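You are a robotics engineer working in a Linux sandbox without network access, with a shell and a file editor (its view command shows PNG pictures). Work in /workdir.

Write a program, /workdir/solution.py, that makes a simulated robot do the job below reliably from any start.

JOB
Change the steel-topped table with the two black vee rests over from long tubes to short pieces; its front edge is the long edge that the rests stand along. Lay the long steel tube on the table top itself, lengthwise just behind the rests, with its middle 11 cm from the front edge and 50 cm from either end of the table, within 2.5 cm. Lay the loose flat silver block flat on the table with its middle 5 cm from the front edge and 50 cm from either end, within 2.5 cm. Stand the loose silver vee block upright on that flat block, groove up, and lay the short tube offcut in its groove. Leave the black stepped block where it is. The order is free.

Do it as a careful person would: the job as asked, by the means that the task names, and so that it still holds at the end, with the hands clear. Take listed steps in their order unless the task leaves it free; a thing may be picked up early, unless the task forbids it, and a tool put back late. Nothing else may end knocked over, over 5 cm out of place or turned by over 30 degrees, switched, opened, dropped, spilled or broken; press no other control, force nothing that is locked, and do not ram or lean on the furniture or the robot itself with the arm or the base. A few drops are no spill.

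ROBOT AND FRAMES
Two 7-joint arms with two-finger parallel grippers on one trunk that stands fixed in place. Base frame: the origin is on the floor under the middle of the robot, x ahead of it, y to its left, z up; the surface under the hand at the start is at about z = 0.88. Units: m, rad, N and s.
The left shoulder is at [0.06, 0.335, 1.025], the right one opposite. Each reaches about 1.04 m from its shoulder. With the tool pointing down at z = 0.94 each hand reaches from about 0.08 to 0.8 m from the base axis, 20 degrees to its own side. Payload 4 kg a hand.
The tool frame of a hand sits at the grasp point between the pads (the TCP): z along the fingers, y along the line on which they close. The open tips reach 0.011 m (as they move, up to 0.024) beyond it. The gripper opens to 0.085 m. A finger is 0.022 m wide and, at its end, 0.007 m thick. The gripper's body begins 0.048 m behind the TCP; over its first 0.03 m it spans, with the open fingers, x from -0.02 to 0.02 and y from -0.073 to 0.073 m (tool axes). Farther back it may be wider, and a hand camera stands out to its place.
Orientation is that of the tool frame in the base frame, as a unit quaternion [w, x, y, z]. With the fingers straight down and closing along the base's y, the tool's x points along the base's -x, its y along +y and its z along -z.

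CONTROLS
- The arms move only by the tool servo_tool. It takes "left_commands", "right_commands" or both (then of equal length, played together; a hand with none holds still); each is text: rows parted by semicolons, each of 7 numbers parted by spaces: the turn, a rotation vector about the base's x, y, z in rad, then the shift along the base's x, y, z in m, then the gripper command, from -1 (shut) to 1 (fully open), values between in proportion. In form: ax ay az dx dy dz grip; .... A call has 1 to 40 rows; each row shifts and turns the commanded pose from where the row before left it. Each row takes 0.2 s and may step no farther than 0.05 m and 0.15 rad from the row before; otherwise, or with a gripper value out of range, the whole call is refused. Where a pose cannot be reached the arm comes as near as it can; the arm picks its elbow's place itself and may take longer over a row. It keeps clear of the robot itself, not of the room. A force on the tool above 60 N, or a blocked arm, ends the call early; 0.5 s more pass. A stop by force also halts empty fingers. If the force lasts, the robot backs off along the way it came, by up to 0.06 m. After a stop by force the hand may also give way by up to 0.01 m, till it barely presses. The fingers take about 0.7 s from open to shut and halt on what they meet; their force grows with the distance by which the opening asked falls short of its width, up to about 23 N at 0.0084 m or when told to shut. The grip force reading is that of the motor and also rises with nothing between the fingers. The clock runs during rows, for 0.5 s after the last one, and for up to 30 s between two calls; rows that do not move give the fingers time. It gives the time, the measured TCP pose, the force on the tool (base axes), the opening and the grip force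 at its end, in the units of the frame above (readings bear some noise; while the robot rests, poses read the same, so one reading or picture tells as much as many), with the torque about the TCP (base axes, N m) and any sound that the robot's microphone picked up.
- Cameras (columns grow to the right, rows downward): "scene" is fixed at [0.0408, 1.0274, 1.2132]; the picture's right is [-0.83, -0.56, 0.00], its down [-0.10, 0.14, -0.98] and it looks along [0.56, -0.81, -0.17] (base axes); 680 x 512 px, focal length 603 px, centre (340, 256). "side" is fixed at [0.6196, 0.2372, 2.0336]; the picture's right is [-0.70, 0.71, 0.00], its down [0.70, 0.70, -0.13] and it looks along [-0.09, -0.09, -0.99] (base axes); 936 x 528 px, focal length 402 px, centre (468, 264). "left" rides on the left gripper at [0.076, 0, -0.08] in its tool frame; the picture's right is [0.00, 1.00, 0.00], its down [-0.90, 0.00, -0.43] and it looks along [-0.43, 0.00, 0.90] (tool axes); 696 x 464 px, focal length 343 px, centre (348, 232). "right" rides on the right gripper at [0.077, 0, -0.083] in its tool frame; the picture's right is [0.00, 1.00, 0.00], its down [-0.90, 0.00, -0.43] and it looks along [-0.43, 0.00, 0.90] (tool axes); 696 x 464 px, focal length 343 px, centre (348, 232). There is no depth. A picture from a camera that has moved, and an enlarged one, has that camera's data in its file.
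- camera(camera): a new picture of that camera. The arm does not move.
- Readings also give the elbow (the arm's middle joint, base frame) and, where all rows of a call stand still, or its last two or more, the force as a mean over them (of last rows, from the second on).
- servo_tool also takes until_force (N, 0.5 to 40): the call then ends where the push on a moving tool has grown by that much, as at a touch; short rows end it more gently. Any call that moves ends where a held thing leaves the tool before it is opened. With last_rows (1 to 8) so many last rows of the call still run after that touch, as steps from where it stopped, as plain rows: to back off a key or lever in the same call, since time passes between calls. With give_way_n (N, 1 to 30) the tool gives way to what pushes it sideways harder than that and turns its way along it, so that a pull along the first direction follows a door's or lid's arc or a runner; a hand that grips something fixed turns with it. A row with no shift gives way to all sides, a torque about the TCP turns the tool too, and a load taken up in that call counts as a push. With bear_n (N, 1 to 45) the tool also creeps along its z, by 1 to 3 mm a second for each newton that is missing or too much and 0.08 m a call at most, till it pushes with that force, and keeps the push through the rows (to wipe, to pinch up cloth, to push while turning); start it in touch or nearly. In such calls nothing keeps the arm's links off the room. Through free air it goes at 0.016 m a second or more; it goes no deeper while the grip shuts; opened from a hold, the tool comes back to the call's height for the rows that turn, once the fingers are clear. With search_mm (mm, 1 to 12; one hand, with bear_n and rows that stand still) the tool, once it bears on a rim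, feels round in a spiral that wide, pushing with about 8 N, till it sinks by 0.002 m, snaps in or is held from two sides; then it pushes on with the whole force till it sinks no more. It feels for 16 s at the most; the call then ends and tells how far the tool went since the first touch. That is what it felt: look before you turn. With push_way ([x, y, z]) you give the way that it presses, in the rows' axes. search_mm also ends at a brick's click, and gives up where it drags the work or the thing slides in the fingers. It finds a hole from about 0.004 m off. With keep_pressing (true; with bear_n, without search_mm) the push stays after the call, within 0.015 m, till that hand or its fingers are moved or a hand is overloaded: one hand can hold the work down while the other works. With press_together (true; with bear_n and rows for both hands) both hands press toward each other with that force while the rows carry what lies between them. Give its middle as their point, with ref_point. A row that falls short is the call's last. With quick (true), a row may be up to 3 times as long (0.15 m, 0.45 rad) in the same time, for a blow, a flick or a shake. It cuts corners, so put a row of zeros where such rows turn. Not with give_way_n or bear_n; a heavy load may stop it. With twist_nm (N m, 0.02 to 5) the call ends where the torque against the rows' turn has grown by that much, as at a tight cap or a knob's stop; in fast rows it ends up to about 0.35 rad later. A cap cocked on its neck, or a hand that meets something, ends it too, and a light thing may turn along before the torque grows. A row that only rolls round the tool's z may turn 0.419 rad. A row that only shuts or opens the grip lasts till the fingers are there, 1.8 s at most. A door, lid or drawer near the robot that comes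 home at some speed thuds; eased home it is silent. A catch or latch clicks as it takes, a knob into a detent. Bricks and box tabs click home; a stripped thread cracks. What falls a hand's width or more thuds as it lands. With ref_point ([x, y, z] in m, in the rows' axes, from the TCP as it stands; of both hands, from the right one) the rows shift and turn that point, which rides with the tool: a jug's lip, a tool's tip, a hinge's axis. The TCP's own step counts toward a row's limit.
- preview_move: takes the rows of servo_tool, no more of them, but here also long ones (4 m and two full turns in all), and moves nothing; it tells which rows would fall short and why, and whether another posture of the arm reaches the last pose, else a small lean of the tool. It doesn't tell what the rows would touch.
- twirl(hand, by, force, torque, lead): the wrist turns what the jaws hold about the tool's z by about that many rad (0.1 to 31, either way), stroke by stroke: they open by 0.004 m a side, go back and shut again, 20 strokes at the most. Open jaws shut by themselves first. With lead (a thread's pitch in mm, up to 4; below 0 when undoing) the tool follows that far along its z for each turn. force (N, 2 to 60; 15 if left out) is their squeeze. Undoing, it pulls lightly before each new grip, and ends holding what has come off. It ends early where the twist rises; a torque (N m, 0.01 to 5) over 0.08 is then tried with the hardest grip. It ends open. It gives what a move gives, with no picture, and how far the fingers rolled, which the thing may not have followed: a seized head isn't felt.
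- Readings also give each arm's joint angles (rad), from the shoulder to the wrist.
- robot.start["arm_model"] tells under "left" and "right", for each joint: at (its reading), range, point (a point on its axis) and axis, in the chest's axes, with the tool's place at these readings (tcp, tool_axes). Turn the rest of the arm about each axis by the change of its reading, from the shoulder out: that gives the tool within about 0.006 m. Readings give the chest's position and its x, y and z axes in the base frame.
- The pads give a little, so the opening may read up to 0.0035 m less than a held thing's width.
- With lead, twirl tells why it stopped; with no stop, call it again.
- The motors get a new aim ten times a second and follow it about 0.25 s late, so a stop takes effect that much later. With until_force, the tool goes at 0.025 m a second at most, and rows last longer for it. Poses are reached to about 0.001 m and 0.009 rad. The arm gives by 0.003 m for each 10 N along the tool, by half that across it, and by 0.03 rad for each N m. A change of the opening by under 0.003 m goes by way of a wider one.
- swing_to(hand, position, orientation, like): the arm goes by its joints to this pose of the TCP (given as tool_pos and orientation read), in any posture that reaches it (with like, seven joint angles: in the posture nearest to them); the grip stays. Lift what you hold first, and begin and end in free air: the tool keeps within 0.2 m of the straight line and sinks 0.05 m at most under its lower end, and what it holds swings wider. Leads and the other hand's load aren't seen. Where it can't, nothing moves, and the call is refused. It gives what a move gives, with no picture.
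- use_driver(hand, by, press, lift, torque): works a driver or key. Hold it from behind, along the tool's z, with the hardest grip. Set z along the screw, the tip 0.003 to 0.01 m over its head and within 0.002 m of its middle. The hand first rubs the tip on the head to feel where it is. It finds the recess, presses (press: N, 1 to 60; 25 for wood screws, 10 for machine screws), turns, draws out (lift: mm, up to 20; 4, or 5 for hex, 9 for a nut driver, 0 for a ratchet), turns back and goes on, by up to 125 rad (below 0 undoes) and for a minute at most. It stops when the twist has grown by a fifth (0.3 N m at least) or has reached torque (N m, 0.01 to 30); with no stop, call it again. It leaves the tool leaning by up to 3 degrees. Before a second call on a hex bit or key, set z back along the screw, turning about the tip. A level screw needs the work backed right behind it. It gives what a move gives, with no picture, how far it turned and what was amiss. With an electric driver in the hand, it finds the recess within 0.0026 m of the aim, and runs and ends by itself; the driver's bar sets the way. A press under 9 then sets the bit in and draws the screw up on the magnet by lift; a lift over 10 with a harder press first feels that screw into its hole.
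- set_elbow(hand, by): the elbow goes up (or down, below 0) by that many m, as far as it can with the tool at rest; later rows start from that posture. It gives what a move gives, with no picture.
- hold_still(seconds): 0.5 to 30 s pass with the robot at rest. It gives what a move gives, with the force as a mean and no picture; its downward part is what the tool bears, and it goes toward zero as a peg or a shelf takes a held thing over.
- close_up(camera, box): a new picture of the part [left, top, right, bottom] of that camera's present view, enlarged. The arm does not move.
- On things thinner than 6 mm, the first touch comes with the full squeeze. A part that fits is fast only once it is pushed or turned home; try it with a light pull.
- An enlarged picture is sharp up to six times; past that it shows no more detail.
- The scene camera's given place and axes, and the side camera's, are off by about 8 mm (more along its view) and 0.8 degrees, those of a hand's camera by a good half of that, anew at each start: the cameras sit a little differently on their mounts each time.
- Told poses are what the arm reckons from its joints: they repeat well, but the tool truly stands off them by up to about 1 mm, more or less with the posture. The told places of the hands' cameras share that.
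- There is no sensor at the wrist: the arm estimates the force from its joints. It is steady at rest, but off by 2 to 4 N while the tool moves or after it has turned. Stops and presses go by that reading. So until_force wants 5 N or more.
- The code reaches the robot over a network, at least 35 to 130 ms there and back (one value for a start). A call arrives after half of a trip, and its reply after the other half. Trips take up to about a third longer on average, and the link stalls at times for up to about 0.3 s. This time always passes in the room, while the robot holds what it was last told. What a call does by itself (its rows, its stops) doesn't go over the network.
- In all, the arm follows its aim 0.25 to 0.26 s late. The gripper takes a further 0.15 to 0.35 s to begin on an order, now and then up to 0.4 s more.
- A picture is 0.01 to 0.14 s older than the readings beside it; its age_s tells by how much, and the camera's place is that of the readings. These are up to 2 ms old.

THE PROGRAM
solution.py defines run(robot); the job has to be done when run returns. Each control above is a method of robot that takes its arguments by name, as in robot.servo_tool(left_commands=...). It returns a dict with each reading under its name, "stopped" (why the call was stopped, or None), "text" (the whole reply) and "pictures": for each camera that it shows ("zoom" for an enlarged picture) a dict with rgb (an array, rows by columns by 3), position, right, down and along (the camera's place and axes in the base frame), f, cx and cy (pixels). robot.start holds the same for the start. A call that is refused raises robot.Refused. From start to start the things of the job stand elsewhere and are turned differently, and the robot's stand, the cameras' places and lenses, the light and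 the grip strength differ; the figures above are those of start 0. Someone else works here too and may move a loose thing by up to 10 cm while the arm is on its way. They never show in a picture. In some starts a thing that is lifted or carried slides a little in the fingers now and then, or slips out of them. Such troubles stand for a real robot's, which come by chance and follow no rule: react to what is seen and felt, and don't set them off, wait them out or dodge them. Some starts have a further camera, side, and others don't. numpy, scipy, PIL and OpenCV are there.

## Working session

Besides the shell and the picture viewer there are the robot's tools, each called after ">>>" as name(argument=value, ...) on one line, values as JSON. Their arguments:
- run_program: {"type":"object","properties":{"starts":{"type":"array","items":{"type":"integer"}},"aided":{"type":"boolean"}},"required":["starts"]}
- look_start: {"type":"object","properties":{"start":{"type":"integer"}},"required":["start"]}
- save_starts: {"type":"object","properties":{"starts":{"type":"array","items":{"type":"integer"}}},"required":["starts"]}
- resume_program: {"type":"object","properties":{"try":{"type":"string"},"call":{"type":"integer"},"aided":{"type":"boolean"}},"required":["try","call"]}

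Start 0 reads:
t: 0.0
left_tool_pos: [0.3934, 0.2379, 1.1766]
left_orientation: [0.0, 0.0, 1.0, 0.0]
left_wrist_force: [0.0, 0.0, 0.0]
left_ft_torque: [0.0, 0.0, 0.0]
left_grip_width: 0.0853
left_finger_force: 0.1
left_joint angles: [-0.052, 0.098, -0.363, 1.346, 0.035, 1.705, 2.836]
left_elbow: [0.0981, 0.338, 1.4439]
right_tool_pos: [0.4459, -0.1128, 1.1255]
right_orientation: [0.001, 0.0, 1.0, 0.0]
right_wrist_force: [0.0, 0.0, 0.0]
right_ft_torque: [0.0, 0.0, 0.0]
right_grip_width: 0.0853
right_finger_force: 0.0
right_joint angles: [0.222, 0.344, -0.445, 1.218, 0.147, 1.609, 2.503]
right_elbow: [0.1971, -0.305, 1.422]
chest position: [-0.0001, -0.0001, 1.0249]
chest axes: [[1.0, 0.0002, 0.0], [-0.0002, 1.0, 0.0], [0.0, 0.0, 1.0]]
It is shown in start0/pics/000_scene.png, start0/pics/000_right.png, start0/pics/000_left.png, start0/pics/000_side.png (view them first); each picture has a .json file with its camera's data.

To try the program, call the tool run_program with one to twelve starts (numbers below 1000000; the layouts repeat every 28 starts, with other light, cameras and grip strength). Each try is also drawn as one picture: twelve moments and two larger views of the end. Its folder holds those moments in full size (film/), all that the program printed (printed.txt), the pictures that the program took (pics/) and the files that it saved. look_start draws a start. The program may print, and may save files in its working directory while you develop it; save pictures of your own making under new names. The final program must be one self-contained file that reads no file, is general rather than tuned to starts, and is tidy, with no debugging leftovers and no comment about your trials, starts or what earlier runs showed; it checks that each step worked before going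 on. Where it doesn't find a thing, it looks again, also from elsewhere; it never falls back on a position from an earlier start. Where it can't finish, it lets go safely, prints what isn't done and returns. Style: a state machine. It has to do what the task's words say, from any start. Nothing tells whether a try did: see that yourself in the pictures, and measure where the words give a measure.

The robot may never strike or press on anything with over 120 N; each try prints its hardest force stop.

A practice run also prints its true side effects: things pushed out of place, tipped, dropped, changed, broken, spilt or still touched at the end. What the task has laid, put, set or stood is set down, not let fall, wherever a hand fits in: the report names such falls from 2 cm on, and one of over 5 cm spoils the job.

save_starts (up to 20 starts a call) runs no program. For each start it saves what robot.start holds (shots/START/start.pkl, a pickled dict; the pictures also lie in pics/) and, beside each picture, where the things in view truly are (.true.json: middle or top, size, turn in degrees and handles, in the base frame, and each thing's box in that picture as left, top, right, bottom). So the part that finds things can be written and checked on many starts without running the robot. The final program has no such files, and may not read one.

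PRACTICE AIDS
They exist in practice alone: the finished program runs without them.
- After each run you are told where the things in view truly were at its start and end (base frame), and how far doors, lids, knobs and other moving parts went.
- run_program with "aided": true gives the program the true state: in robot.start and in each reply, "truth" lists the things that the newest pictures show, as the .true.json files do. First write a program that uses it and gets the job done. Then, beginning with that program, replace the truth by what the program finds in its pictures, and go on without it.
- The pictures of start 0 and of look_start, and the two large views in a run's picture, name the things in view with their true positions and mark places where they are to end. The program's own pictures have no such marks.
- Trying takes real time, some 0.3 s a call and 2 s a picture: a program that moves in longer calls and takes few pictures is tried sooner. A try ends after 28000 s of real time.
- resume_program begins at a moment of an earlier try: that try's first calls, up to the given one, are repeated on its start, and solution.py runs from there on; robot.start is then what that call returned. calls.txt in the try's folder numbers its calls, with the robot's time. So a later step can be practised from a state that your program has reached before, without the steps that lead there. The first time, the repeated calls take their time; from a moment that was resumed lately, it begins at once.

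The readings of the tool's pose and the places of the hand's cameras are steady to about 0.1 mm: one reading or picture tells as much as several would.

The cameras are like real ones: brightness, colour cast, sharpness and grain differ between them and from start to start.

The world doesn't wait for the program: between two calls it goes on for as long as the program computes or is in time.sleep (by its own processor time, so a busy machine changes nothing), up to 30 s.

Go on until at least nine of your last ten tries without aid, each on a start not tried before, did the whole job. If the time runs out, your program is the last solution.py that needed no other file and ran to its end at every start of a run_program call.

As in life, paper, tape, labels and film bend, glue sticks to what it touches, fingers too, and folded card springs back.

```bash
cd /workdir; ls -laR . | head -50; cat start0/pics/*.json; nproc; free -g; python3 -c "import cv2, scipy, numpy; print(cv2.__version__, scipy.__version__, numpy.__version__)"; python3 --version
```

```text
.:
total 16
drwxr-xr-x  4 agent agent 4096 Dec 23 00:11 .
drwxr-xr-x 22 root  root  4096 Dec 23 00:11 ..
drwxr-xr-x  2 agent agent 4096 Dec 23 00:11 pics
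drwxr-xr-x  3 agent agent 4096 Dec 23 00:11 start0

./pics:
total 8
drwxr-xr-x 2 agent agent 4096 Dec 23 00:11 .
drwxr-xr-x 4 agent agent 4096 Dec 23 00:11 ..

./start0:
total 12
drwxr-xr-x 3 agent agent 4096 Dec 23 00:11 .
drwxr-xr-x 4 agent agent 4096 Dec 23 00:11 ..
drwxr-xr-x 2 agent agent 4096 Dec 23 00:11 pics

./start0/pics:
total 1996
drwxr-xr-x 2 agent agent   4096 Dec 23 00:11 .
drwxr-xr-x 3 agent agent   4096 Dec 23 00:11 ..
-rw-r--r-- 1 agent agent    195 Jan  1  1970 000_left.json
-rw-r--r-- 1 agent agent 428825 Jan  1  1970 000_left.png
-rw-r--r-- 1 agent agent    194 Jan  1  1970 000_right.json
-rw-r--r-- 1 agent agent 513058 Jan  1  1970 000_right.png
-rw-r--r-- 1 agent agent    197 Jan  1  1970 000_scene.json
-rw-r--r-- 1 agent agent 435347 Jan  1  1970 000_scene.png
-rw-r--r-- 1 agent agent    198 Jan  1  1970 000_side.json
-rw-r--r-- 1 agent agent 633762 Jan  1  1970 000_side.png
{"position": [0.3179, 0.2381, 1.2564], "right": [-0.0006, 1.0, 0.0003], "down": [0.9023, 0.0004, 0.4311], "along": [0.4311, 0.0005, -0.9023], "f": 342.7, "cx": 348.0, "cy": 232.0, "age_s": 0.102}{"position": [0.3687, -0.1122, 1.2074], "right": [0.0007, 1.0, 0.0003], "down": [0.9018, -0.0008, 0.4322], "along": [0.4322, -0.0, -0.9018], "f": 342.7, "cx": 348.0, "cy": 232.0, "age_s": 0.099}{"position": [0.0408, 1.0274, 1.2132], "right": [-0.8253, -0.5647, 0.0], "down": [-0.0987, 0.1442, -0.9846], "along": [0.556, -0.8126, -0.1747], "f": 603.2, "cx": 340.0, "cy": 256.0, "age_s": 0.13}{"position": [0.6196, 0.2372, 2.0336], "right": [-0.7045, 0.7097, 0.0], "down": [0.7038, 0.6986, -0.1291], "along": [-0.0916, -0.0909, -0.9916], "f": 402.0, "cx": 468.0, "cy": 264.0, "age_s": 0.111}2
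               total        used        free      shared  buff/cache   available
Mem:               3           0           3           0           0           3
Swap:              0           0           0
4.12.0 1.16.1 2.3.5
Python 3.13.15
```

View /workdir/start0/pics/000_scene.png

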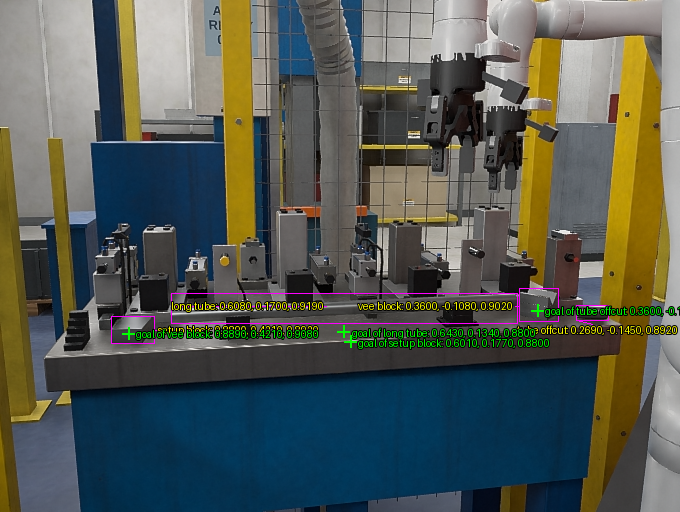

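View /workdir/start0/pics/000_right.png

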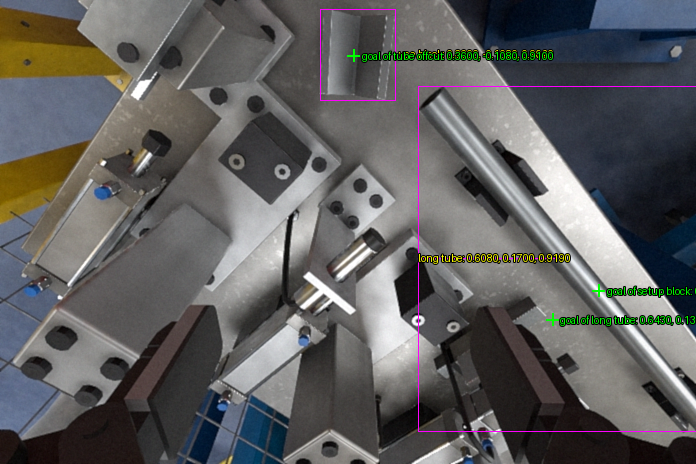

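View /workdir/start0/pics/000_left.png

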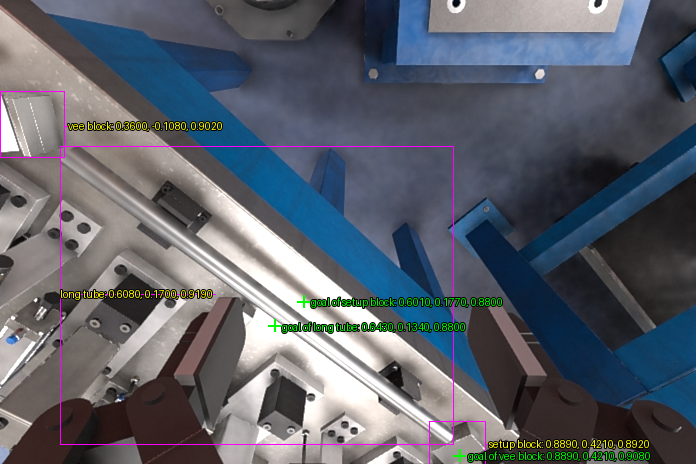

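View /workdir/start0/pics/000_side.png

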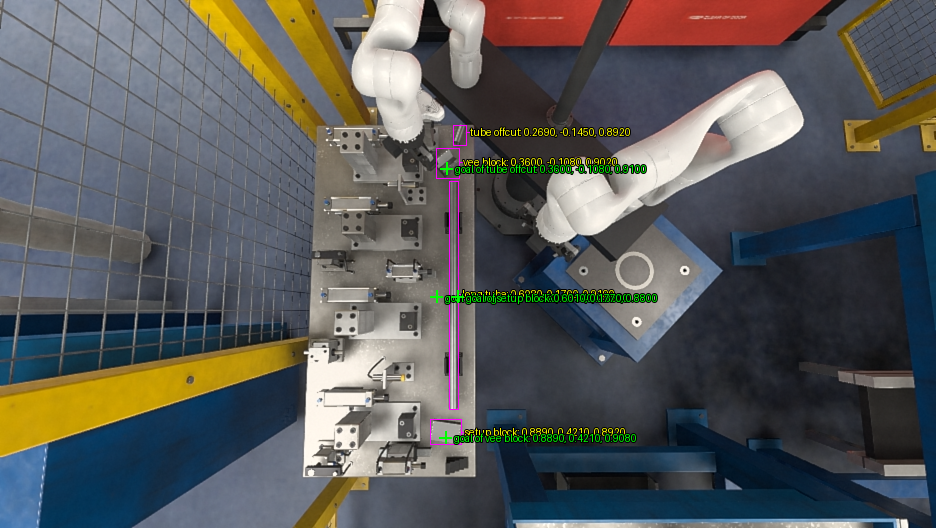

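>>> save_starts(starts=[0,1,2,3,4,5,6,7,8,9,10,11,12,13,14,15,16,17])

```text
shots/0: start.pkl, pics/000_scene.true.json, pics/000_right.true.json, pics/000_left.true.json, pics/000_side.true.json
shots/1: start.pkl, pics/000_scene.true.json, pics/000_right.true.json, pics/000_left.true.json, pics/000_side.true.json
shots/2: start.pkl, pics/000_scene.true.json, pics/000_right.true.json, pics/000_left.true.json, pics/000_side.true.json
shots/3: start.pkl, pics/000_scene.true.json, pics/000_right.true.json, pics/000_left.true.json, pics/000_side.true.json
shots/4: start.pkl, pics/000_scene.true.json, pics/000_right.true.json, pics/000_left.true.json, pics/000_side.true.json
shots/5: start.pkl, pics/000_scene.true.json, pics/000_right.true.json, pics/000_left.true.json, pics/000_side.true.json
shots/6: start.pkl, pics/000_scene.true.json, pics/000_right.true.json, pics/000_left.true.json, pics/000_side.true.json
shots/7: start.pkl, pics/000_scene.true.json, pics/000_right.true.json, pics/000_left.true.json, pics/000_side.true.json
shots/8: start.pkl, pics/000_scene.true.json, pics/000_right.true.json, pics/000_left.true.json, pics/000_side.true.json
shots/9: start.pkl, pics/000_scene.true.json, pics/000_right.true.json, pics/000_left.true.json, pics/000_side.true.json
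shots/10: start.pkl, pics/000_scene.true.json, pics/000_right.true.json, pics/000_left.true.json, pics/000_side.true.json
shots/11: start.pkl, pics/000_scene.true.json, pics/000_right.true.json, pics/000_left.true.json, pics/000_side.true.json
shots/12: start.pkl, pics/000_scene.true.json, pics/000_right.true.json, pics/000_left.true.json, pics/000_side.true.json
shots/13: start.pkl, pics/000_scene.true.json, pics/000_right.true.json, pics/000_left.true.json, pics/000_side.true.json
shots/14: start.pkl, pics/000_scene.true.json, pics/000_right.true.json, pics/000_left.true.json, pics/000_side.true.json
shots/15: start.pkl, pics/000_scene.true.json, pics/000_right.true.json, pics/000_left.true.json, pics/000_side.true.json
shots/16: start.pkl, pics/000_scene.true.json, pics/000_right.true.json, pics/000_left.true.json, pics/000_side.true.json
shots/17: start.pkl, pics/000_scene.true.json, pics/000_right.true.json, pics/000_left.true.json, pics/000_side.true.json
```

```bash
cd /workdir; ls -la shots/0 shots/0/pics; for f in shots/0/pics/*.true.json; do echo $f; cat $f; echo; done; python3 -c "
import pickle
d=pickle.load(open('shots/0/start.pkl','rb'))
for k,v in d.items():
    if k!='pictures': print(k,':',v)
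for k,v in d['pictures'].items(): print(k,{a:(b if a!='rgb' else b.shape) for a,b in v.items()})
"
```

```text
shots/0:
total 4380
drwxr-xr-x  3 agent agent    4096 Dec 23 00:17 .
drwxr-xr-x 20 agent agent    4096 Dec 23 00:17 ..
drwxr-xr-x  2 agent agent    4096 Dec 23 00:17 pics
-rw-r--r--  1 agent agent 4469839 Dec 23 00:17 start.pkl

shots/0/pics:
total 2064
drwxr-xr-x 2 agent agent   4096 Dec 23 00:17 .
drwxr-xr-x 3 agent agent   4096 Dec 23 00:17 ..
-rw-r--r-- 1 agent agent    195 Jan  1  1970 000_left.json
-rw-r--r-- 1 agent agent 435360 Jan  1  1970 000_left.png
-rw-r--r-- 1 agent agent    768 Jan  1  1970 000_left.true.json
-rw-r--r-- 1 agent agent    194 Jan  1  1970 000_right.json
-rw-r--r-- 1 agent agent 526449 Jan  1  1970 000_right.png
-rw-r--r-- 1 agent agent    741 Jan  1  1970 000_right.true.json
-rw-r--r-- 1 agent agent    197 Jan  1  1970 000_scene.json
-rw-r--r-- 1 agent agent 446319 Jan  1  1970 000_scene.png
-rw-r--r-- 1 agent agent    802 Jan  1  1970 000_scene.true.json
-rw-r--r-- 1 agent agent    198 Jan  1  1970 000_side.json
-rw-r--r-- 1 agent agent 656289 Jan  1  1970 000_side.png
-rw-r--r-- 1 agent agent    802 Jan  1  1970 000_side.true.json
shots/0/pics/000_left.true.json
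{"time_s": 0.0, "things": [{"name": "long tube", "centre": [0.608, 0.17, 0.919], "size": [0.62, 0.025, 0.025], "yaw": -135.0, "tilt": 0, "foot_top_z": [0.906, 0.931], "box": [60, 146, 453, 444]}, {"name": "transfer table", "top": [0.615, 0.163, 0.88], "size": [0.92, 0.12], "yaw": -135.0}, {"name": "setup block", "centre": [0.889, 0.421, 0.892], "size": [0.075, 0.05, 0.025], "yaw": -53.0, "tilt": 0, "foot_top_z": [0.88, 0.905], "box": [429, 421, 485, 464]}, {"name": "vee block", "centre": [0.36, -0.108, 0.902], "size": [0.055, 0.05, 0.045], "yaw": -5.0, "tilt": 0, "foot_top_z": [0.88, 0.925], "box": [0, 91, 64, 157]}, {"name": "tube offcut", "centre": [0.269, -0.145, 0.892], "size": [0.052, 0.025, 0.025], "yaw": 27.0, "tilt": 0, "foot_top_z": [0.88, 0.905]}]}
shots/0/pics/000_right.true.json
{"time_s": 0.0, "things": [{"name": "long tube", "centre": [0.608, 0.17, 0.919], "size": [0.62, 0.025, 0.025], "yaw": -135.0, "tilt": 0, "foot_top_z": [0.906, 0.931], "box": [418, 86, 696, 431]}, {"name": "transfer table", "top": [0.615, 0.163, 0.88], "size": [0.92, 0.12], "yaw": -135.0}, {"name": "setup block", "centre": [0.889, 0.421, 0.892], "size": [0.075, 0.05, 0.025], "yaw": -53.0, "tilt": 0, "foot_top_z": [0.88, 0.905]}, {"name": "vee block", "centre": [0.36, -0.108, 0.902], "size": [0.055, 0.05, 0.045], "yaw": -5.0, "tilt": 0, "foot_top_z": [0.88, 0.925], "box": [320, 9, 395, 100]}, {"name": "tube offcut", "centre": [0.269, -0.145, 0.892], "size": [0.052, 0.025, 0.025], "yaw": 27.0, "tilt": 0, "foot_top_z": [0.88, 0.905]}]}
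shots/0/pics/000_scene.true.json
{"time_s": 0.0, "things": [{"name": "long tube", "centre": [0.608, 0.17, 0.919], "size": [0.62, 0.025, 0.025], "yaw": -135.0, "tilt": 0, "foot_top_z": [0.906, 0.931], "box": [171, 293, 517, 323]}, {"name": "transfer table", "top": [0.615, 0.163, 0.88], "size": [0.92, 0.12], "yaw": -135.0}, {"name": "setup block", "centre": [0.889, 0.421, 0.892], "size": [0.075, 0.05, 0.025], "yaw": -53.0, "tilt": 0, "foot_top_z": [0.88, 0.905], "box": [111, 316, 154, 343]}, {"name": "vee block", "centre": [0.36, -0.108, 0.902], "size": [0.055, 0.05, 0.045], "yaw": -5.0, "tilt": 0, "foot_top_z": [0.88, 0.925], "box": [519, 288, 558, 321]}, {"name": "tube offcut", "centre": [0.269, -0.145, 0.892], "size": [0.052, 0.025, 0.025], "yaw": 27.0, "tilt": 0, "foot_top_z": [0.88, 0.905], "box": [576, 305, 608, 320]}]}
shots/0/pics/000_side.true.json
{"time_s": 0.0, "things": [{"name": "long tube", "centre": [0.608, 0.17, 0.919], "size": [0.62, 0.025, 0.025], "yaw": -135.0, "tilt": 0, "foot_top_z": [0.906, 0.931], "box": [449, 181, 458, 409]}, {"name": "transfer table", "top": [0.615, 0.163, 0.88], "size": [0.92, 0.12], "yaw": -135.0}, {"name": "setup block", "centre": [0.889, 0.421, 0.892], "size": [0.075, 0.05, 0.025], "yaw": -53.0, "tilt": 0, "foot_top_z": [0.88, 0.905], "box": [430, 419, 461, 444]}, {"name": "vee block", "centre": [0.36, -0.108, 0.902], "size": [0.055, 0.05, 0.045], "yaw": -5.0, "tilt": 0, "foot_top_z": [0.88, 0.925], "box": [436, 148, 459, 178]}, {"name": "tube offcut", "centre": [0.269, -0.145, 0.892], "size": [0.052, 0.025, 0.025], "yaw": 27.0, "tilt": 0, "foot_top_z": [0.88, 0.905], "box": [453, 125, 466, 145]}]}
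stopped : None
text : t: 0.0
left_tool_pos: [0.3934, 0.2379, 1.1766]
left_orientation: [0.0, 0.0, 1.0, 0.0]
left_wrist_force: [0.0, 0.0, 0.0]
left_ft_torque: [0.0, 0.0, 0.0]
left_grip_width: 0.0853
left_finger_force: 0.1
left_joint angles: [-0.052, 0.098, -0.363, 1.346, 0.035, 1.705, 2.836]
left_elbow: [0.0981, 0.338, 1.4439]
right_tool_pos: [0.4459, -0.1128, 1.1255]
right_orientation: [0.001, 0.0, 1.0, 0.0]
right_wrist_force: [0.0, 0.0, 0.0]
right_ft_torque: [0.0, 0.0, 0.0]
right_grip_width: 0.0853
right_finger_force: 0.0
right_joint angles: [0.222, 0.344, -0.445, 1.218, 0.147, 1.609, 2.503]
right_elbow: [0.1971, -0.305, 1.422]
chest position: [-0.0001, -0.0001, 1.0249]
chest axes: [[1.0, 0.0002, 0.0], [-0.0002, 1.0, 0.0], [0.0, 0.0, 1.0]]
t : 0.0
left_tool_pos : [0.3934, 0.2379, 1.1766]
left_orientation : [0.0, 0.0, 1.0, 0.0]
left_wrist_force : [0.0, 0.0, 0.0]
left_ft_torque : [0.0, 0.0, 0.0]
left_grip_width : 0.0853
left_finger_force : 0.1
left_joint angles : [-0.052, 0.098, -0.363, 1.346, 0.035, 1.705, 2.836]
left_elbow : [0.0981, 0.338, 1.4439]
right_tool_pos : [0.4459, -0.1128, 1.1255]
right_orientation : [0.001, 0.0, 1.0, 0.0]
right_wrist_force : [0.0, 0.0, 0.0]
right_ft_torque : [0.0, 0.0, 0.0]
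right_grip_width : 0.0853
right_finger_force : 0.0
right_joint angles : [0.222, 0.344, -0.445, 1.218, 0.147, 1.609, 2.503]
right_elbow : [0.1971, -0.305, 1.422]
chest position : [-0.0001, -0.0001, 1.0249]
chest axes : [[1.0, 0.0002, 0.0], [-0.0002, 1.0, 0.0], [0.0, 0.0, 1.0]]
arm_model : {'left': {'at': [-0.05219, 0.09756, -0.36338, 1.3453, 0.03456, 1.70466, 2.83651], 'range': [[-3.05433, 3.05433], [-2.19911, 2.19911], [-3.05433, 3.05433], [0.03491, 2.53073], [-3.05433, 3.05433], [-2.04204, 2.04204], [-3.05433, 3.05433]], 'point': [[0.06, 0.33, -0.1284], [0.0597, 0.3354, 0.0], [0.0799, 0.3428, 0.2094], [0.0984, 0.3378, 0.419], [0.2935, 0.2697, 0.4471], [0.3936, 0.2381, 0.4613], [0.3936, 0.2378, 0.2938]], 'axis': [[0.0, 0.0, -1.0], [-0.0522, 0.9986, 0.0], [0.0974, 0.0051, 0.9952], [0.3045, 0.9519, -0.0347], [0.9453, -0.2975, 0.1338], [0.3002, 0.9539, -0.0004], [0.0002, -0.0005, -1.0]], 'slides': [False, False, False, False, False, False, False], 'tcp': [0.3936, 0.2377, 0.1518], 'tool_axes': [[-1.0, -0.0002, -0.0002], [-0.0002, 1.0, -0.0005], [0.0002, -0.0005, -1.0]]}, 'right': {'at': [0.22183, 0.34418, -0.44576, 1.21824, 0.14713, 1.60937, 2.50193], 'range': [[-3.05433, 3.05433], [-2.19911, 2.19911], [-3.05433, 3.05433], [0.03491, 2.53073], [-3.05433, 3.05433], [-2.04204, 2.04204], [-3.05433, 3.05433]], 'point': [[0.06, -0.33, -0.1284], [0.0612, -0.3352, 0.0], [0.1318, -0.3258, 0.198], [0.1973, -0.3052, 0.397], [0.3607, -0.176, 0.4061], [0.4456, -0.1128, 0.4103], [0.4457, -0.1127, 0.2428]], 'axis': [[0.0, 0.0, 1.0], [-0.22, 0.9755, 0.0], [-0.3292, -0.0742, -0.9413], [-0.5944, 0.7909, 0.1455], [-0.8023, -0.5957, -0.0393], [-0.5961, 0.8029, -0.0009], [-0.0012, 0.0003, 1.0]], 'slides': [False, False, False, False, False, False, False], 'tcp': [0.4459, -0.1127, 0.1008], 'tool_axes':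 [[-1.0, 0.001, -0.0012], [0.001, 1.0, -0.0003], [0.0012, -0.0003, -1.0]]}}
scene {'position': array([0.0408, 1.0274, 1.2132]), 'right': array([-0.8253, -0.5647,  0.    ]), 'down': array([-0.0987,  0.1442, -0.9846]), 'along': array([ 0.556 , -0.8126, -0.1747]), 'f': 603.2, 'cx': 340.0, 'cy': 256.0, 'age_s': 0.13, 'rgb': (512, 680, 3)}
right {'position': array([ 0.3687, -0.1122,  1.2074]), 'right': array([7.e-04, 1.e+00, 3.e-04]), 'down': array([ 9.018e-01, -8.000e-04,  4.322e-01]), 'along': array([ 0.4322, -0.    , -0.9018]), 'f': 342.7, 'cx': 348.0, 'cy': 232.0, 'age_s': 0.099, 'rgb': (464, 696, 3)}
left {'position': array([0.3179, 0.2381, 1.2564]), 'right': array([-6.e-04,  1.e+00,  3.e-04]), 'down': array([9.023e-01, 4.000e-04, 4.311e-01]), 'along': array([ 4.311e-01,  5.000e-04, -9.023e-01]), 'f': 342.7, 'cx': 348.0, 'cy': 232.0, 'age_s': 0.102, 'rgb': (464, 696, 3)}
side {'position': array([0.6196, 0.2372, 2.0336]), 'right': array([-0.7045,  0.7097,  0.    ]), 'down': array([ 0.7038,  0.6986, -0.1291]), 'along': array([-0.0916, -0.0909, -0.9916]), 'f': 402.0, 'cx': 468.0, 'cy': 264.0, 'age_s': 0.111, 'rgb': (528, 936, 3)}
```

>>> save_starts(starts=[18,19,20,21,22,23,24,25,26,27,28,29,30,31])

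```text
shots/18: start.pkl, pics/000_scene.true.json, pics/000_right.true.json, pics/000_left.true.json, pics/000_side.true.json
shots/19: start.pkl, pics/000_scene.true.json, pics/000_right.true.json, pics/000_left.true.json, pics/000_side.true.json
shots/20: start.pkl, pics/000_scene.true.json, pics/000_right.true.json, pics/000_left.true.json, pics/000_side.true.json
shots/21: start.pkl, pics/000_scene.true.json, pics/000_right.true.json, pics/000_left.true.json, pics/000_side.true.json
shots/22: start.pkl, pics/000_scene.true.json, pics/000_right.true.json, pics/000_left.true.json, pics/000_side.true.json
shots/23: start.pkl, pics/000_scene.true.json, pics/000_right.true.json, pics/000_left.true.json, pics/000_side.true.json
shots/24: start.pkl, pics/000_scene.true.json, pics/000_right.true.json, pics/000_left.true.json, pics/000_side.true.json
shots/25: start.pkl, pics/000_scene.true.json, pics/000_right.true.json, pics/000_left.true.json, pics/000_side.true.json
shots/26: start.pkl, pics/000_scene.true.json, pics/000_right.true.json, pics/000_left.true.json, pics/000_side.true.json
shots/27: start.pkl, pics/000_scene.true.json, pics/000_right.true.json, pics/000_left.true.json, pics/000_side.true.json
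shots/28: start.pkl, pics/000_scene.true.json, pics/000_right.true.json, pics/000_left.true.json, pics/000_side.true.json
shots/29: start.pkl, pics/000_scene.true.json, pics/000_right.true.json, pics/000_left.true.json, pics/000_side.true.json
shots/30: start.pkl, pics/000_scene.true.json, pics/000_right.true.json, pics/000_left.true.json, pics/000_side.true.json
shots/31: start.pkl, pics/000_scene.true.json, pics/000_right.true.json, pics/000_left.true.json, pics/000_side.true.json
```

```bash
cd /workdir; cat > summ.py <<'E'
import pickle,json,glob,sys,os
import numpy as np
for s in sorted(int(x) for x in os.listdir('shots')):
    d=pickle.load(open(f'shots/{s}/start.pkl','rb'))
    T={}
    for f in glob.glob(f'shots/{s}/pics/*.true.json'):
        for t in json.load(open(f))['things']: T[t['name']]=t
    tb=T['transfer table']
    print(s,list(d['pictures']),'L',d['left_tool_pos'],'R',d['right_tool_pos'],'table',tb['top'],tb['size'],tb['yaw'], [ (k,v['rgb'].shape[:2],v['f']) for k,v in d['pictures'].items()])
    a=np.radians(tb['yaw']); R=np.array([[np.cos(a),np.sin(a)],[-np.sin(a),np.cos(a)]])
    for n,t in T.items():
        if n=='transfer table':continue
        print('    ',n,t['centre'],np.round(R@(np.array(t['centre'][:2])-tb['top'][:2]),3),t['size'],(t['yaw']-tb['yaw']+180)%360-180,t['tilt'],t['foot_top_z'])
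E
python3 summ.py
```

```text
0 ['scene', 'right', 'left', 'side'] L [0.3934, 0.2379, 1.1766] R [0.4459, -0.1128, 1.1255] table [0.615, 0.163, 0.88] [0.92, 0.12] -135.0 [('scene', (512, 680), 603.2), ('right', (464, 696), 342.7), ('left', (464, 696), 342.7), ('side', (528, 936), 402.0)]
     long tube [0.608, 0.17, 0.919] [-0.   -0.01] [0.62, 0.025, 0.025] 0.0 0 [0.906, 0.931]
     setup block [0.889, 0.421, 0.892] [-0.376  0.011] [0.075, 0.05, 0.025] 82.0 0 [0.88, 0.905]
     vee block [0.36, -0.108, 0.902] [0.372 0.011] [0.055, 0.05, 0.045] 130.0 0 [0.88, 0.925]
     tube offcut [0.269, -0.145, 0.892] [ 0.462 -0.027] [0.052, 0.025, 0.025] 162.0 0 [0.88, 0.905]
1 ['scene', 'right', 'left', 'side'] L [0.4104, 0.3559, 1.1778] R [0.3712, -0.062, 1.1676] table [0.615, 0.233, 0.88] [0.92, 0.12] -135.0 [('scene', (512, 680), 703.4), ('right', (464, 696), 342.7), ('left', (464, 696), 342.7), ('side', (528, 936), 549.1)]
     long tube [0.608, 0.241, 0.919] [-0.001 -0.011] [0.62, 0.025, 0.025] 0.0 0 [0.906, 0.931]
     setup block [0.87, 0.502, 0.892] [-0.371 -0.01 ] [0.075, 0.05, 0.025] 90.0 0 [0.88, 0.905]
     vee block [0.389, -0.051, 0.902] [0.361 0.041] [0.055, 0.05, 0.045] 147.0 0 [0.88, 0.925]
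     tube offcut [0.295, -0.084, 0.892] [ 0.45  -0.002] [0.052, 0.025, 0.025] 71.0 0 [0.88, 0.905]
2 ['scene', 'right', 'left', 'side'] L [0.3594, 0.287, 1.1878] R [0.3707, -0.0591, 1.1661] table [0.615, 0.163, 0.88] [0.92, 0.12] -135.0 [('scene', (512, 680), 607.4), ('right', (464, 696), 342.7), ('left', (464, 696), 342.7), ('side', (528, 936), 725.3)]
     long tube [0.608, 0.17, 0.919] [-0.   -0.01] [0.62, 0.025, 0.025] 0.0 0 [0.906, 0.931]
     setup block [0.854, 0.456, 0.892] [-0.376 -0.038] [0.075, 0.05, 0.025] 70.0 0 [0.88, 0.905]
     vee block [0.347, -0.12, 0.902] [0.39  0.011] [0.055, 0.05, 0.045] 0.0 0 [0.88, 0.925]
     tube offcut [0.3, -0.081, 0.892] [ 0.395 -0.05 ] [0.052, 0.025, 0.025] 17.0 0 [0.88, 0.905]
3 ['scene', 'right', 'left', 'side'] L [0.3645, 0.2813, 1.1974] R [0.4414, -0.1291, 1.0859] table [0.615, 0.163, 0.88] [0.92, 0.12] -135.0 [('scene', (512, 680), 623.0), ('right', (464, 696), 342.7), ('left', (464, 696), 342.7), ('side', (528, 936), 551.8)]
     long tube [0.608, 0.17, 0.919] [-0.   -0.01] [0.62, 0.025, 0.025] 0.0 0 [0.906, 0.931]
     setup block [0.87, 0.432, 0.892] [-0.371 -0.01 ] [0.075, 0.05, 0.025] 90.0 0 [0.88, 0.905]
     vee block [0.347, -0.12, 0.902] [0.39  0.011] [0.055, 0.05, 0.045] 0.0 0 [0.88, 0.925]
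     tube offcut [0.286, -0.165, 0.892] [ 0.465 -0.001] [0.052, 0.025, 0.025] 0.0 0 [0.88, 0.905]
4 ['scene', 'right', 'left', 'side'] L [0.3768, 0.2633, 1.1926] R [0.3738, -0.0423, 1.1183] table [0.615, 0.163, 0.88] [0.92, 0.12] -135.0 [('scene', (512, 680), 653.4), ('right', (464, 696), 342.7), ('left', (464, 696), 342.7), ('side', (528, 936), 703.2)]
     long tube [0.608, 0.17, 0.919] [-0.   -0.01] [0.62, 0.025, 0.025] 0.0 0 [0.906, 0.931]
     setup block [0.88, 0.444, 0.892] [-0.386 -0.011] [0.075, 0.05, 0.025] -127.0 0 [0.88, 0.905]
     vee block [0.386, -0.12, 0.902] [0.362 0.038] [0.055, 0.05, 0.045] 110.0 0 [0.88, 0.925]
     tube offcut [0.334, -0.051, 0.892] [ 0.35  -0.047] [0.052, 0.025, 0.025] 0.0 0 [0.88, 0.905]
5 ['scene', 'right', 'left', 'side'] L [0.3763, 0.2645, 1.147] R [0.3707, -0.0651, 1.1809] table [0.615, 0.163, 0.88] [0.92, 0.12] -135.0 [('scene', (512, 680), 703.4), ('right', (464, 696), 342.7), ('left', (464, 696), 342.7), ('side', (528, 936), 725.3)]
     long tube [0.608, 0.17, 0.919] [-0.   -0.01] [0.62, 0.025, 0.025] 0.0 0 [0.906, 0.931]
     setup block [0.851, 0.453, 0.892] [-0.372 -0.038] [0.075, 0.05, 0.025] -162.0 0 [0.88, 0.905]
     vee block [0.291, -0.16, 0.902] [ 0.457 -0.001] [0.055, 0.05, 0.045] -27.0 0 [0.88, 0.925]
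     tube offcut [0.366, -0.1, 0.892] [0.362 0.01 ] [0.052, 0.025, 0.025] -15.0 0 [0.88, 0.905]
6 ['scene', 'right', 'left', 'side'] L [0.3549, 0.2927, 1.1799] R [0.3759, -0.0025, 1.0861] table [0.615, 0.233, 0.88] [0.92, 0.12] -135.0 [('scene', (512, 680), 533.9), ('right', (464, 696), 342.7), ('left', (464, 696), 342.7), ('side', (528, 936), 429.9)]
     long tube [0.608, 0.241, 0.919] [-0.001 -0.011] [0.62, 0.025, 0.025] 0.0 0 [0.906, 0.931]
     setup block [0.854, 0.511, 0.892] [-0.366 -0.028] [0.075, 0.05, 0.025] 54.0 0 [0.88, 0.905]
     vee block [0.273, -0.064, 0.902] [ 0.452 -0.032] [0.055, 0.05, 0.045] -177.0 0 [0.88, 0.925]
     tube offcut [0.334, 0.02, 0.892] [ 0.349 -0.048] [0.052, 0.025, 0.025] 0.0 0 [0.88, 0.905]Traceback (most recent call last):
  File "/workdir/summ.py", line 8, in <module>
    tb=T['transfer table']
       ~^^^^^^^^^^^^^^^^^^
KeyError: 'transfer table'
```

```bash
cd /workdir; cat shots/7/pics/*.true.json; cat > summ.py <<'E'
import pickle,json,glob,sys,os
import numpy as np
for s in sorted(int(x) for x in os.listdir('shots')):
    d=pickle.load(open(f'shots/{s}/start.pkl','rb'))
    T={}
    for f in glob.glob(f'shots/{s}/pics/*.true.json'):
        for t in json.load(open(f))['things']: T[t['name']]=t
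    tb=T['long tube']
    a=np.radians(tb['yaw']); R=np.array([[np.cos(a),np.sin(a)],[-np.sin(a),np.cos(a)]])
    o=f"{s} {len(d['pictures'])} tube {tb['centre']} {tb['yaw']} {tb['size']}"
    for n,t in T.items():
        if n in('transfer table','long tube'):continue
        o+=f" | {n[:3]} {np.round(R@(np.array(t['centre'][:2])-tb['centre'][:2]),3)} {(t['yaw']-tb['yaw']+180)%360-180:.0f}"+('' if t['size'] in ([0.075, 0.05, 0.025],[0.055, 0.05, 0.045],[0.052, 0.025, 0.025]) and t['tilt']==0 else str(t))
    print(o)
E
python3 summ.py
```

```text
{"time_s": 0.0, "things": [{"name": "long tube", "centre": [0.608, 0.241, 0.919], "size": [0.62, 0.025, 0.025], "yaw": -135.0, "tilt": 0, "foot_top_z": [0.906, 0.931], "box": [0, 204, 396, 464]}, {"name": "setup block", "centre": [0.87, 0.502, 0.892], "size": [0.075, 0.05, 0.025], "yaw": -45.0, "tilt": 0, "foot_top_z": [0.88, 0.905], "box": [406, 450, 450, 464]}, {"name": "vee block", "centre": [0.331, -0.027, 0.902], "size": [0.055, 0.05, 0.045], "yaw": -165.0, "tilt": 0, "foot_top_z": [0.88, 0.925]}, {"name": "tube offcut", "centre": [0.361, 0.064, 0.892], "size": [0.052, 0.025, 0.025], "yaw": -137.0, "tilt": 0, "foot_top_z": [0.88, 0.905], "box": [0, 125, 27, 164]}]}{"time_s": 0.0, "things": [{"name": "long tube", "centre": [0.608, 0.241, 0.919], "size": [0.62, 0.025, 0.025], "yaw": -135.0, "tilt": 0, "foot_top_z": [0.906, 0.931], "box": [386, 170, 611, 387]}, {"name": "setup block", "centre": [0.87, 0.502, 0.892], "size": [0.075, 0.05, 0.025], "yaw": -45.0, "tilt": 0, "foot_top_z": [0.88, 0.905]}, {"name": "vee block", "centre": [0.331, -0.027, 0.902], "size": [0.055, 0.05, 0.045], "yaw": -165.0, "tilt": 0, "foot_top_z": [0.88, 0.925], "box": [300, 65, 379, 153]}, {"name": "tube offcut", "centre": [0.361, 0.064, 0.892], "size":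 [0.052, 0.025, 0.025], "yaw": -137.0, "tilt": 0, "foot_top_z": [0.88, 0.905], "box": [412, 110, 469, 172]}]}{"time_s": 0.0, "things": [{"name": "long tube", "centre": [0.608, 0.241, 0.919], "size": [0.62, 0.025, 0.025], "yaw": -135.0, "tilt": 0, "foot_top_z": [0.906, 0.931], "box": [262, 187, 294, 357]}, {"name": "setup block", "centre": [0.87, 0.502, 0.892], "size": [0.075, 0.05, 0.025], "yaw": -45.0, "tilt": 0, "foot_top_z": [0.88, 0.905], "box": [233, 374, 306, 422]}, {"name": "vee block", "centre": [0.331, -0.027, 0.902], "size": [0.055, 0.05, 0.045], "yaw": -165.0, "tilt": 0, "foot_top_z": [0.88, 0.925], "box": [276, 176, 308, 205]}, {"name": "tube offcut", "centre": [0.361, 0.064, 0.892], "size": [0.052, 0.025, 0.025], "yaw": -137.0, "tilt": 0, "foot_top_z": [0.88, 0.905], "box": [305, 197, 317, 215]}]}{"time_s": 0.0, "things": [{"name": "long tube", "centre": [0.608, 0.241, 0.919], "size": [0.62, 0.025, 0.025], "yaw": -135.0, "tilt": 0, "foot_top_z": [0.906, 0.931], "box": [232, 170, 571, 397]}, {"name": "setup block", "centre": [0.87, 0.502, 0.892], "size": [0.075, 0.05, 0.025], "yaw": -45.0, "tilt": 0, "foot_top_z": [0.88, 0.905], "box": [180, 383, 237, 443]}, {"name": "vee block", "centre": [0.331, -0.027, 0.902], "size": [0.055, 0.05, 0.045], "yaw": -165.0, "tilt": 0, "foot_top_z": [0.88, 0.925], "box": [584, 139, 625, 179]}, {"name": "tube offcut", "centre": [0.361, 0.064, 0.892], "size": [0.052, 0.025, 0.025], "yaw": -137.0, "tilt": 0, "foot_top_z": [0.88, 0.905], "box": [560, 194, 595, 223]}]}0 4 tube [0.608, 0.17, 0.919] -135.0 [0.62, 0.025, 0.025] | set [-0.376  0.021] 82 | vee [0.372 0.021] 130 | tub [ 0.462 -0.017] 162
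1 4 tube [0.608, 0.241, 0.919] -135.0 [0.62, 0.025, 0.025] | set [-0.37   0.001] 90 | vee [0.361 0.052] 147 | tub [0.451 0.008] 71
2 4 tube [0.608, 0.17, 0.919] -135.0 [0.62, 0.025, 0.025] | set [-0.376 -0.028] 70 | vee [0.39  0.021] 0 | tub [ 0.395 -0.04 ] 17
3 4 tube [0.608, 0.17, 0.919] -135.0 [0.62, 0.025, 0.025] | set [-0.371  0.   ] 90 | vee [0.39  0.021] 0 | tub [0.465 0.009] 0
4 4 tube [0.608, 0.17, 0.919] -135.0 [0.62, 0.025, 0.025] | set [-0.386 -0.001] -127 | vee [0.362 0.048] 110 | tub [ 0.35  -0.037] 0
5 4 tube [0.608, 0.17, 0.919] -135.0 [0.62, 0.025, 0.025] | set [-0.372 -0.028] -162 | vee [0.457 0.009] -27 | tub [0.362 0.02 ] -15
6 4 tube [0.608, 0.241, 0.919] -135.0 [0.62, 0.025, 0.025] | set [-0.365 -0.017] 54 | vee [ 0.453 -0.021] -177 | tub [ 0.35  -0.037] 0
7 4 tube [0.608, 0.241, 0.919] -135.0 [0.62, 0.025, 0.025] | set [-0.37   0.001] 90 | vee [ 0.385 -0.006] -30 | tub [ 0.3   -0.049] -2
8 4 tube [0.608, 0.17, 0.919] -135.0 [0.62, 0.025, 0.025] | set [-0.385  0.002] -153 | vee [ 0.449 -0.023] 175 | tub [0.385 0.028] -81
9 4 tube [0.608, 0.24, 0.919] -135.0 [0.62, 0.025, 0.025] | set [-0.371  0.   ] 90 | vee [ 0.435 -0.037] 81 | tub [0.343 0.013] -85
10 4 tube [0.608, 0.24, 0.919] -135.0 [0.62, 0.025, 0.025] | set [-0.386 -0.021] -109 | vee [0.372 0.047] -20 | tub [ 0.394 -0.043] -167
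11 4 tube [0.608, 0.17, 0.919] -135.0 [0.62, 0.025, 0.025] | set [-0.368  0.016] -132 | vee [ 0.467 -0.013] -11 | tub [0.351 0.069] 178
12 4 tube [0.608, 0.17, 0.919] -135.0 [0.62, 0.025, 0.025] | set [-0.382  0.006] -94 | vee [0.443 0.011] 171 | tub [ 0.35  -0.037] 0
13 4 tube [0.608, 0.241, 0.919] -135.0 [0.62, 0.025, 0.025] | set [-0.38   0.016] 147 | vee [ 0.432 -0.023] -170 | tub [ 0.346 -0.021] -98
14 4 tube [0.608, 0.17, 0.919] -135.0 [0.62, 0.025, 0.025] | set [-0.371 -0.029] 165 | vee [0.437 0.01 ] 166 | tub [0.34  0.011] -91
15 4 tube [0.608, 0.17, 0.919] -135.0 [0.62, 0.025, 0.025] | set [-0.387 -0.009] 6 | vee [ 0.441 -0.035] 97 | tub [0.355 0.031] -48
16 4 tube [0.608, 0.17, 0.919] -135.0 [0.62, 0.025, 0.025] | set [-0.39   0.025] 49 | vee [ 0.439 -0.023] 33 | tub [ 0.35  -0.037] 0
17 4 tube [0.608, 0.241, 0.919] -135.0 [0.62, 0.025, 0.025] | set [-0.37   0.001] 90 | vee [ 0.453 -0.035] -160 | tub [0.356 0.018] -82
18 4 tube [0.608, 0.241, 0.919] -135.0 [0.62, 0.025, 0.025] | set [-0.379 -0.018] -86 | vee [ 0.448 -0.024] 88 | tub [ 0.35  -0.037] 0
19 4 tube [0.608, 0.241, 0.919] -135.0 [0.62, 0.025, 0.025] | set [-0.365 -0.025] -115 | vee [0.362 0.054] 177 | tub [ 0.35  -0.037] 0
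20 4 tube [0.608, 0.241, 0.919] -135.0 [0.62, 0.025, 0.025] | set [-0.39 -0.02] 122 | vee [ 0.434 -0.007] -125 | tub [0.355 0.007] -67
21 4 tube [0.608, 0.17, 0.919] -135.0 [0.62, 0.025, 0.025] | set [-0.37   0.001] 90 | vee [0.356 0.033] -172 | tub [ 0.468 -0.028] -141
22 4 tube [0.608, 0.17, 0.919] -135.0 [0.62, 0.025, 0.025] | set [-0.35   0.012] 90 | vee [ 0.437 -0.035] 170 | tub [0.395 0.046] -105
23 4 tube [0.608, 0.241, 0.919] -135.0 [0.62, 0.025, 0.025] | set [-0.386 -0.023] -179 | vee [0.39 0.02] 0 | tub [ 0.35  -0.037] 0
24 4 tube [0.608, 0.17, 0.919] -135.0 [0.62, 0.025, 0.025] | set [-0.371 -0.02 ] 1 | vee [0.371 0.041] 147 | tub [ 0.242 -0.047] 3
25 4 tube [0.608, 0.17, 0.919] -135.0 [0.62, 0.025, 0.025] | set [-0.364  0.016] -6 | vee [ 0.451 -0.004] -61 | tub [ 0.36  -0.002] 168
26 4 tube [0.608, 0.17, 0.919] -135.0 [0.62, 0.025, 0.025] | set [-0.384  0.006] 72 | vee [ 0.382 -0.001] -24 | tub [ 0.468 -0.023] 17
27 4 tube [0.608, 0.241, 0.919] -135.0 [0.62, 0.025, 0.025] | set [-0.39  -0.028] 125 | vee [ 0.446 -0.013] -123 | tub [ 0.35  -0.037] 0
28 4 tube [0.608, 0.17, 0.919] -135.0 [0.62, 0.025, 0.025] | set [-0.376  0.021] 82 | vee [0.372 0.021] 130 | tub [ 0.462 -0.017] 162
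29 4 tube [0.608, 0.24, 0.919] -135.0 [0.62, 0.025, 0.025] | set [-0.371  0.   ] 90 | vee [0.361 0.051] 147 | tub [0.45  0.008] 71
30 4 tube [0.608, 0.17, 0.919] -135.0 [0.62, 0.025, 0.025] | set [-0.376 -0.028] 70 | vee [0.39  0.021] 0 | tub [ 0.395 -0.04 ] 17
31 4 tube [0.608, 0.17, 0.919] -135.0 [0.62, 0.025, 0.025] | set [-0.371  0.   ] 90 | vee [0.39  0.021] 0 | tub [0.465 0.009] 0
```

```bash
cd /workdir; mkdir -p v; cat > mont.py <<'E'
import sys,cv2,numpy as np
def mont(files,out,cols=3,w=600):
    ims=[]
    for f in files:
        im=cv2.imread(f) if isinstance(f,str) else f
        h=int(w*2/3)
        s=min(w/im.shape[1],h/im.shape[0]); im=cv2.resize(im,None,fx=s,fy=s,interpolation=cv2.INTER_AREA)
        c=np.zeros((h,w,3),np.uint8); c[:im.shape[0],:im.shape[1]]=im[:h,:w]
        if isinstance(f,str): cv2.putText(c,f[-40:],(5,15),0,0.5,(0,255,255),1)
        ims.append(c)
    while len(ims)%cols: ims.append(np.zeros_like(ims[0]))
    cv2.imwrite(out,np.vstack([np.hstack(ims[i:i+cols]) for i in range(0,len(ims),cols)]))
if __name__=='__main__':
    mont(sys.argv[4:],sys.argv[1],int(sys.argv[2]),int(sys.argv[3]))
E
python3 mont.py v/a.png 3 640 shots/{1,2,3,5,7,11}/pics/000_side.png;python3 mont.py v/b.png 3 640 shots/{1,2,3,5,7,11}/pics/000_scene.png;python3 mont.py v/c.png 3 640 shots/{1,2,4,7,11,24}/pics/000_right.png
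```

```text
(no output)
```

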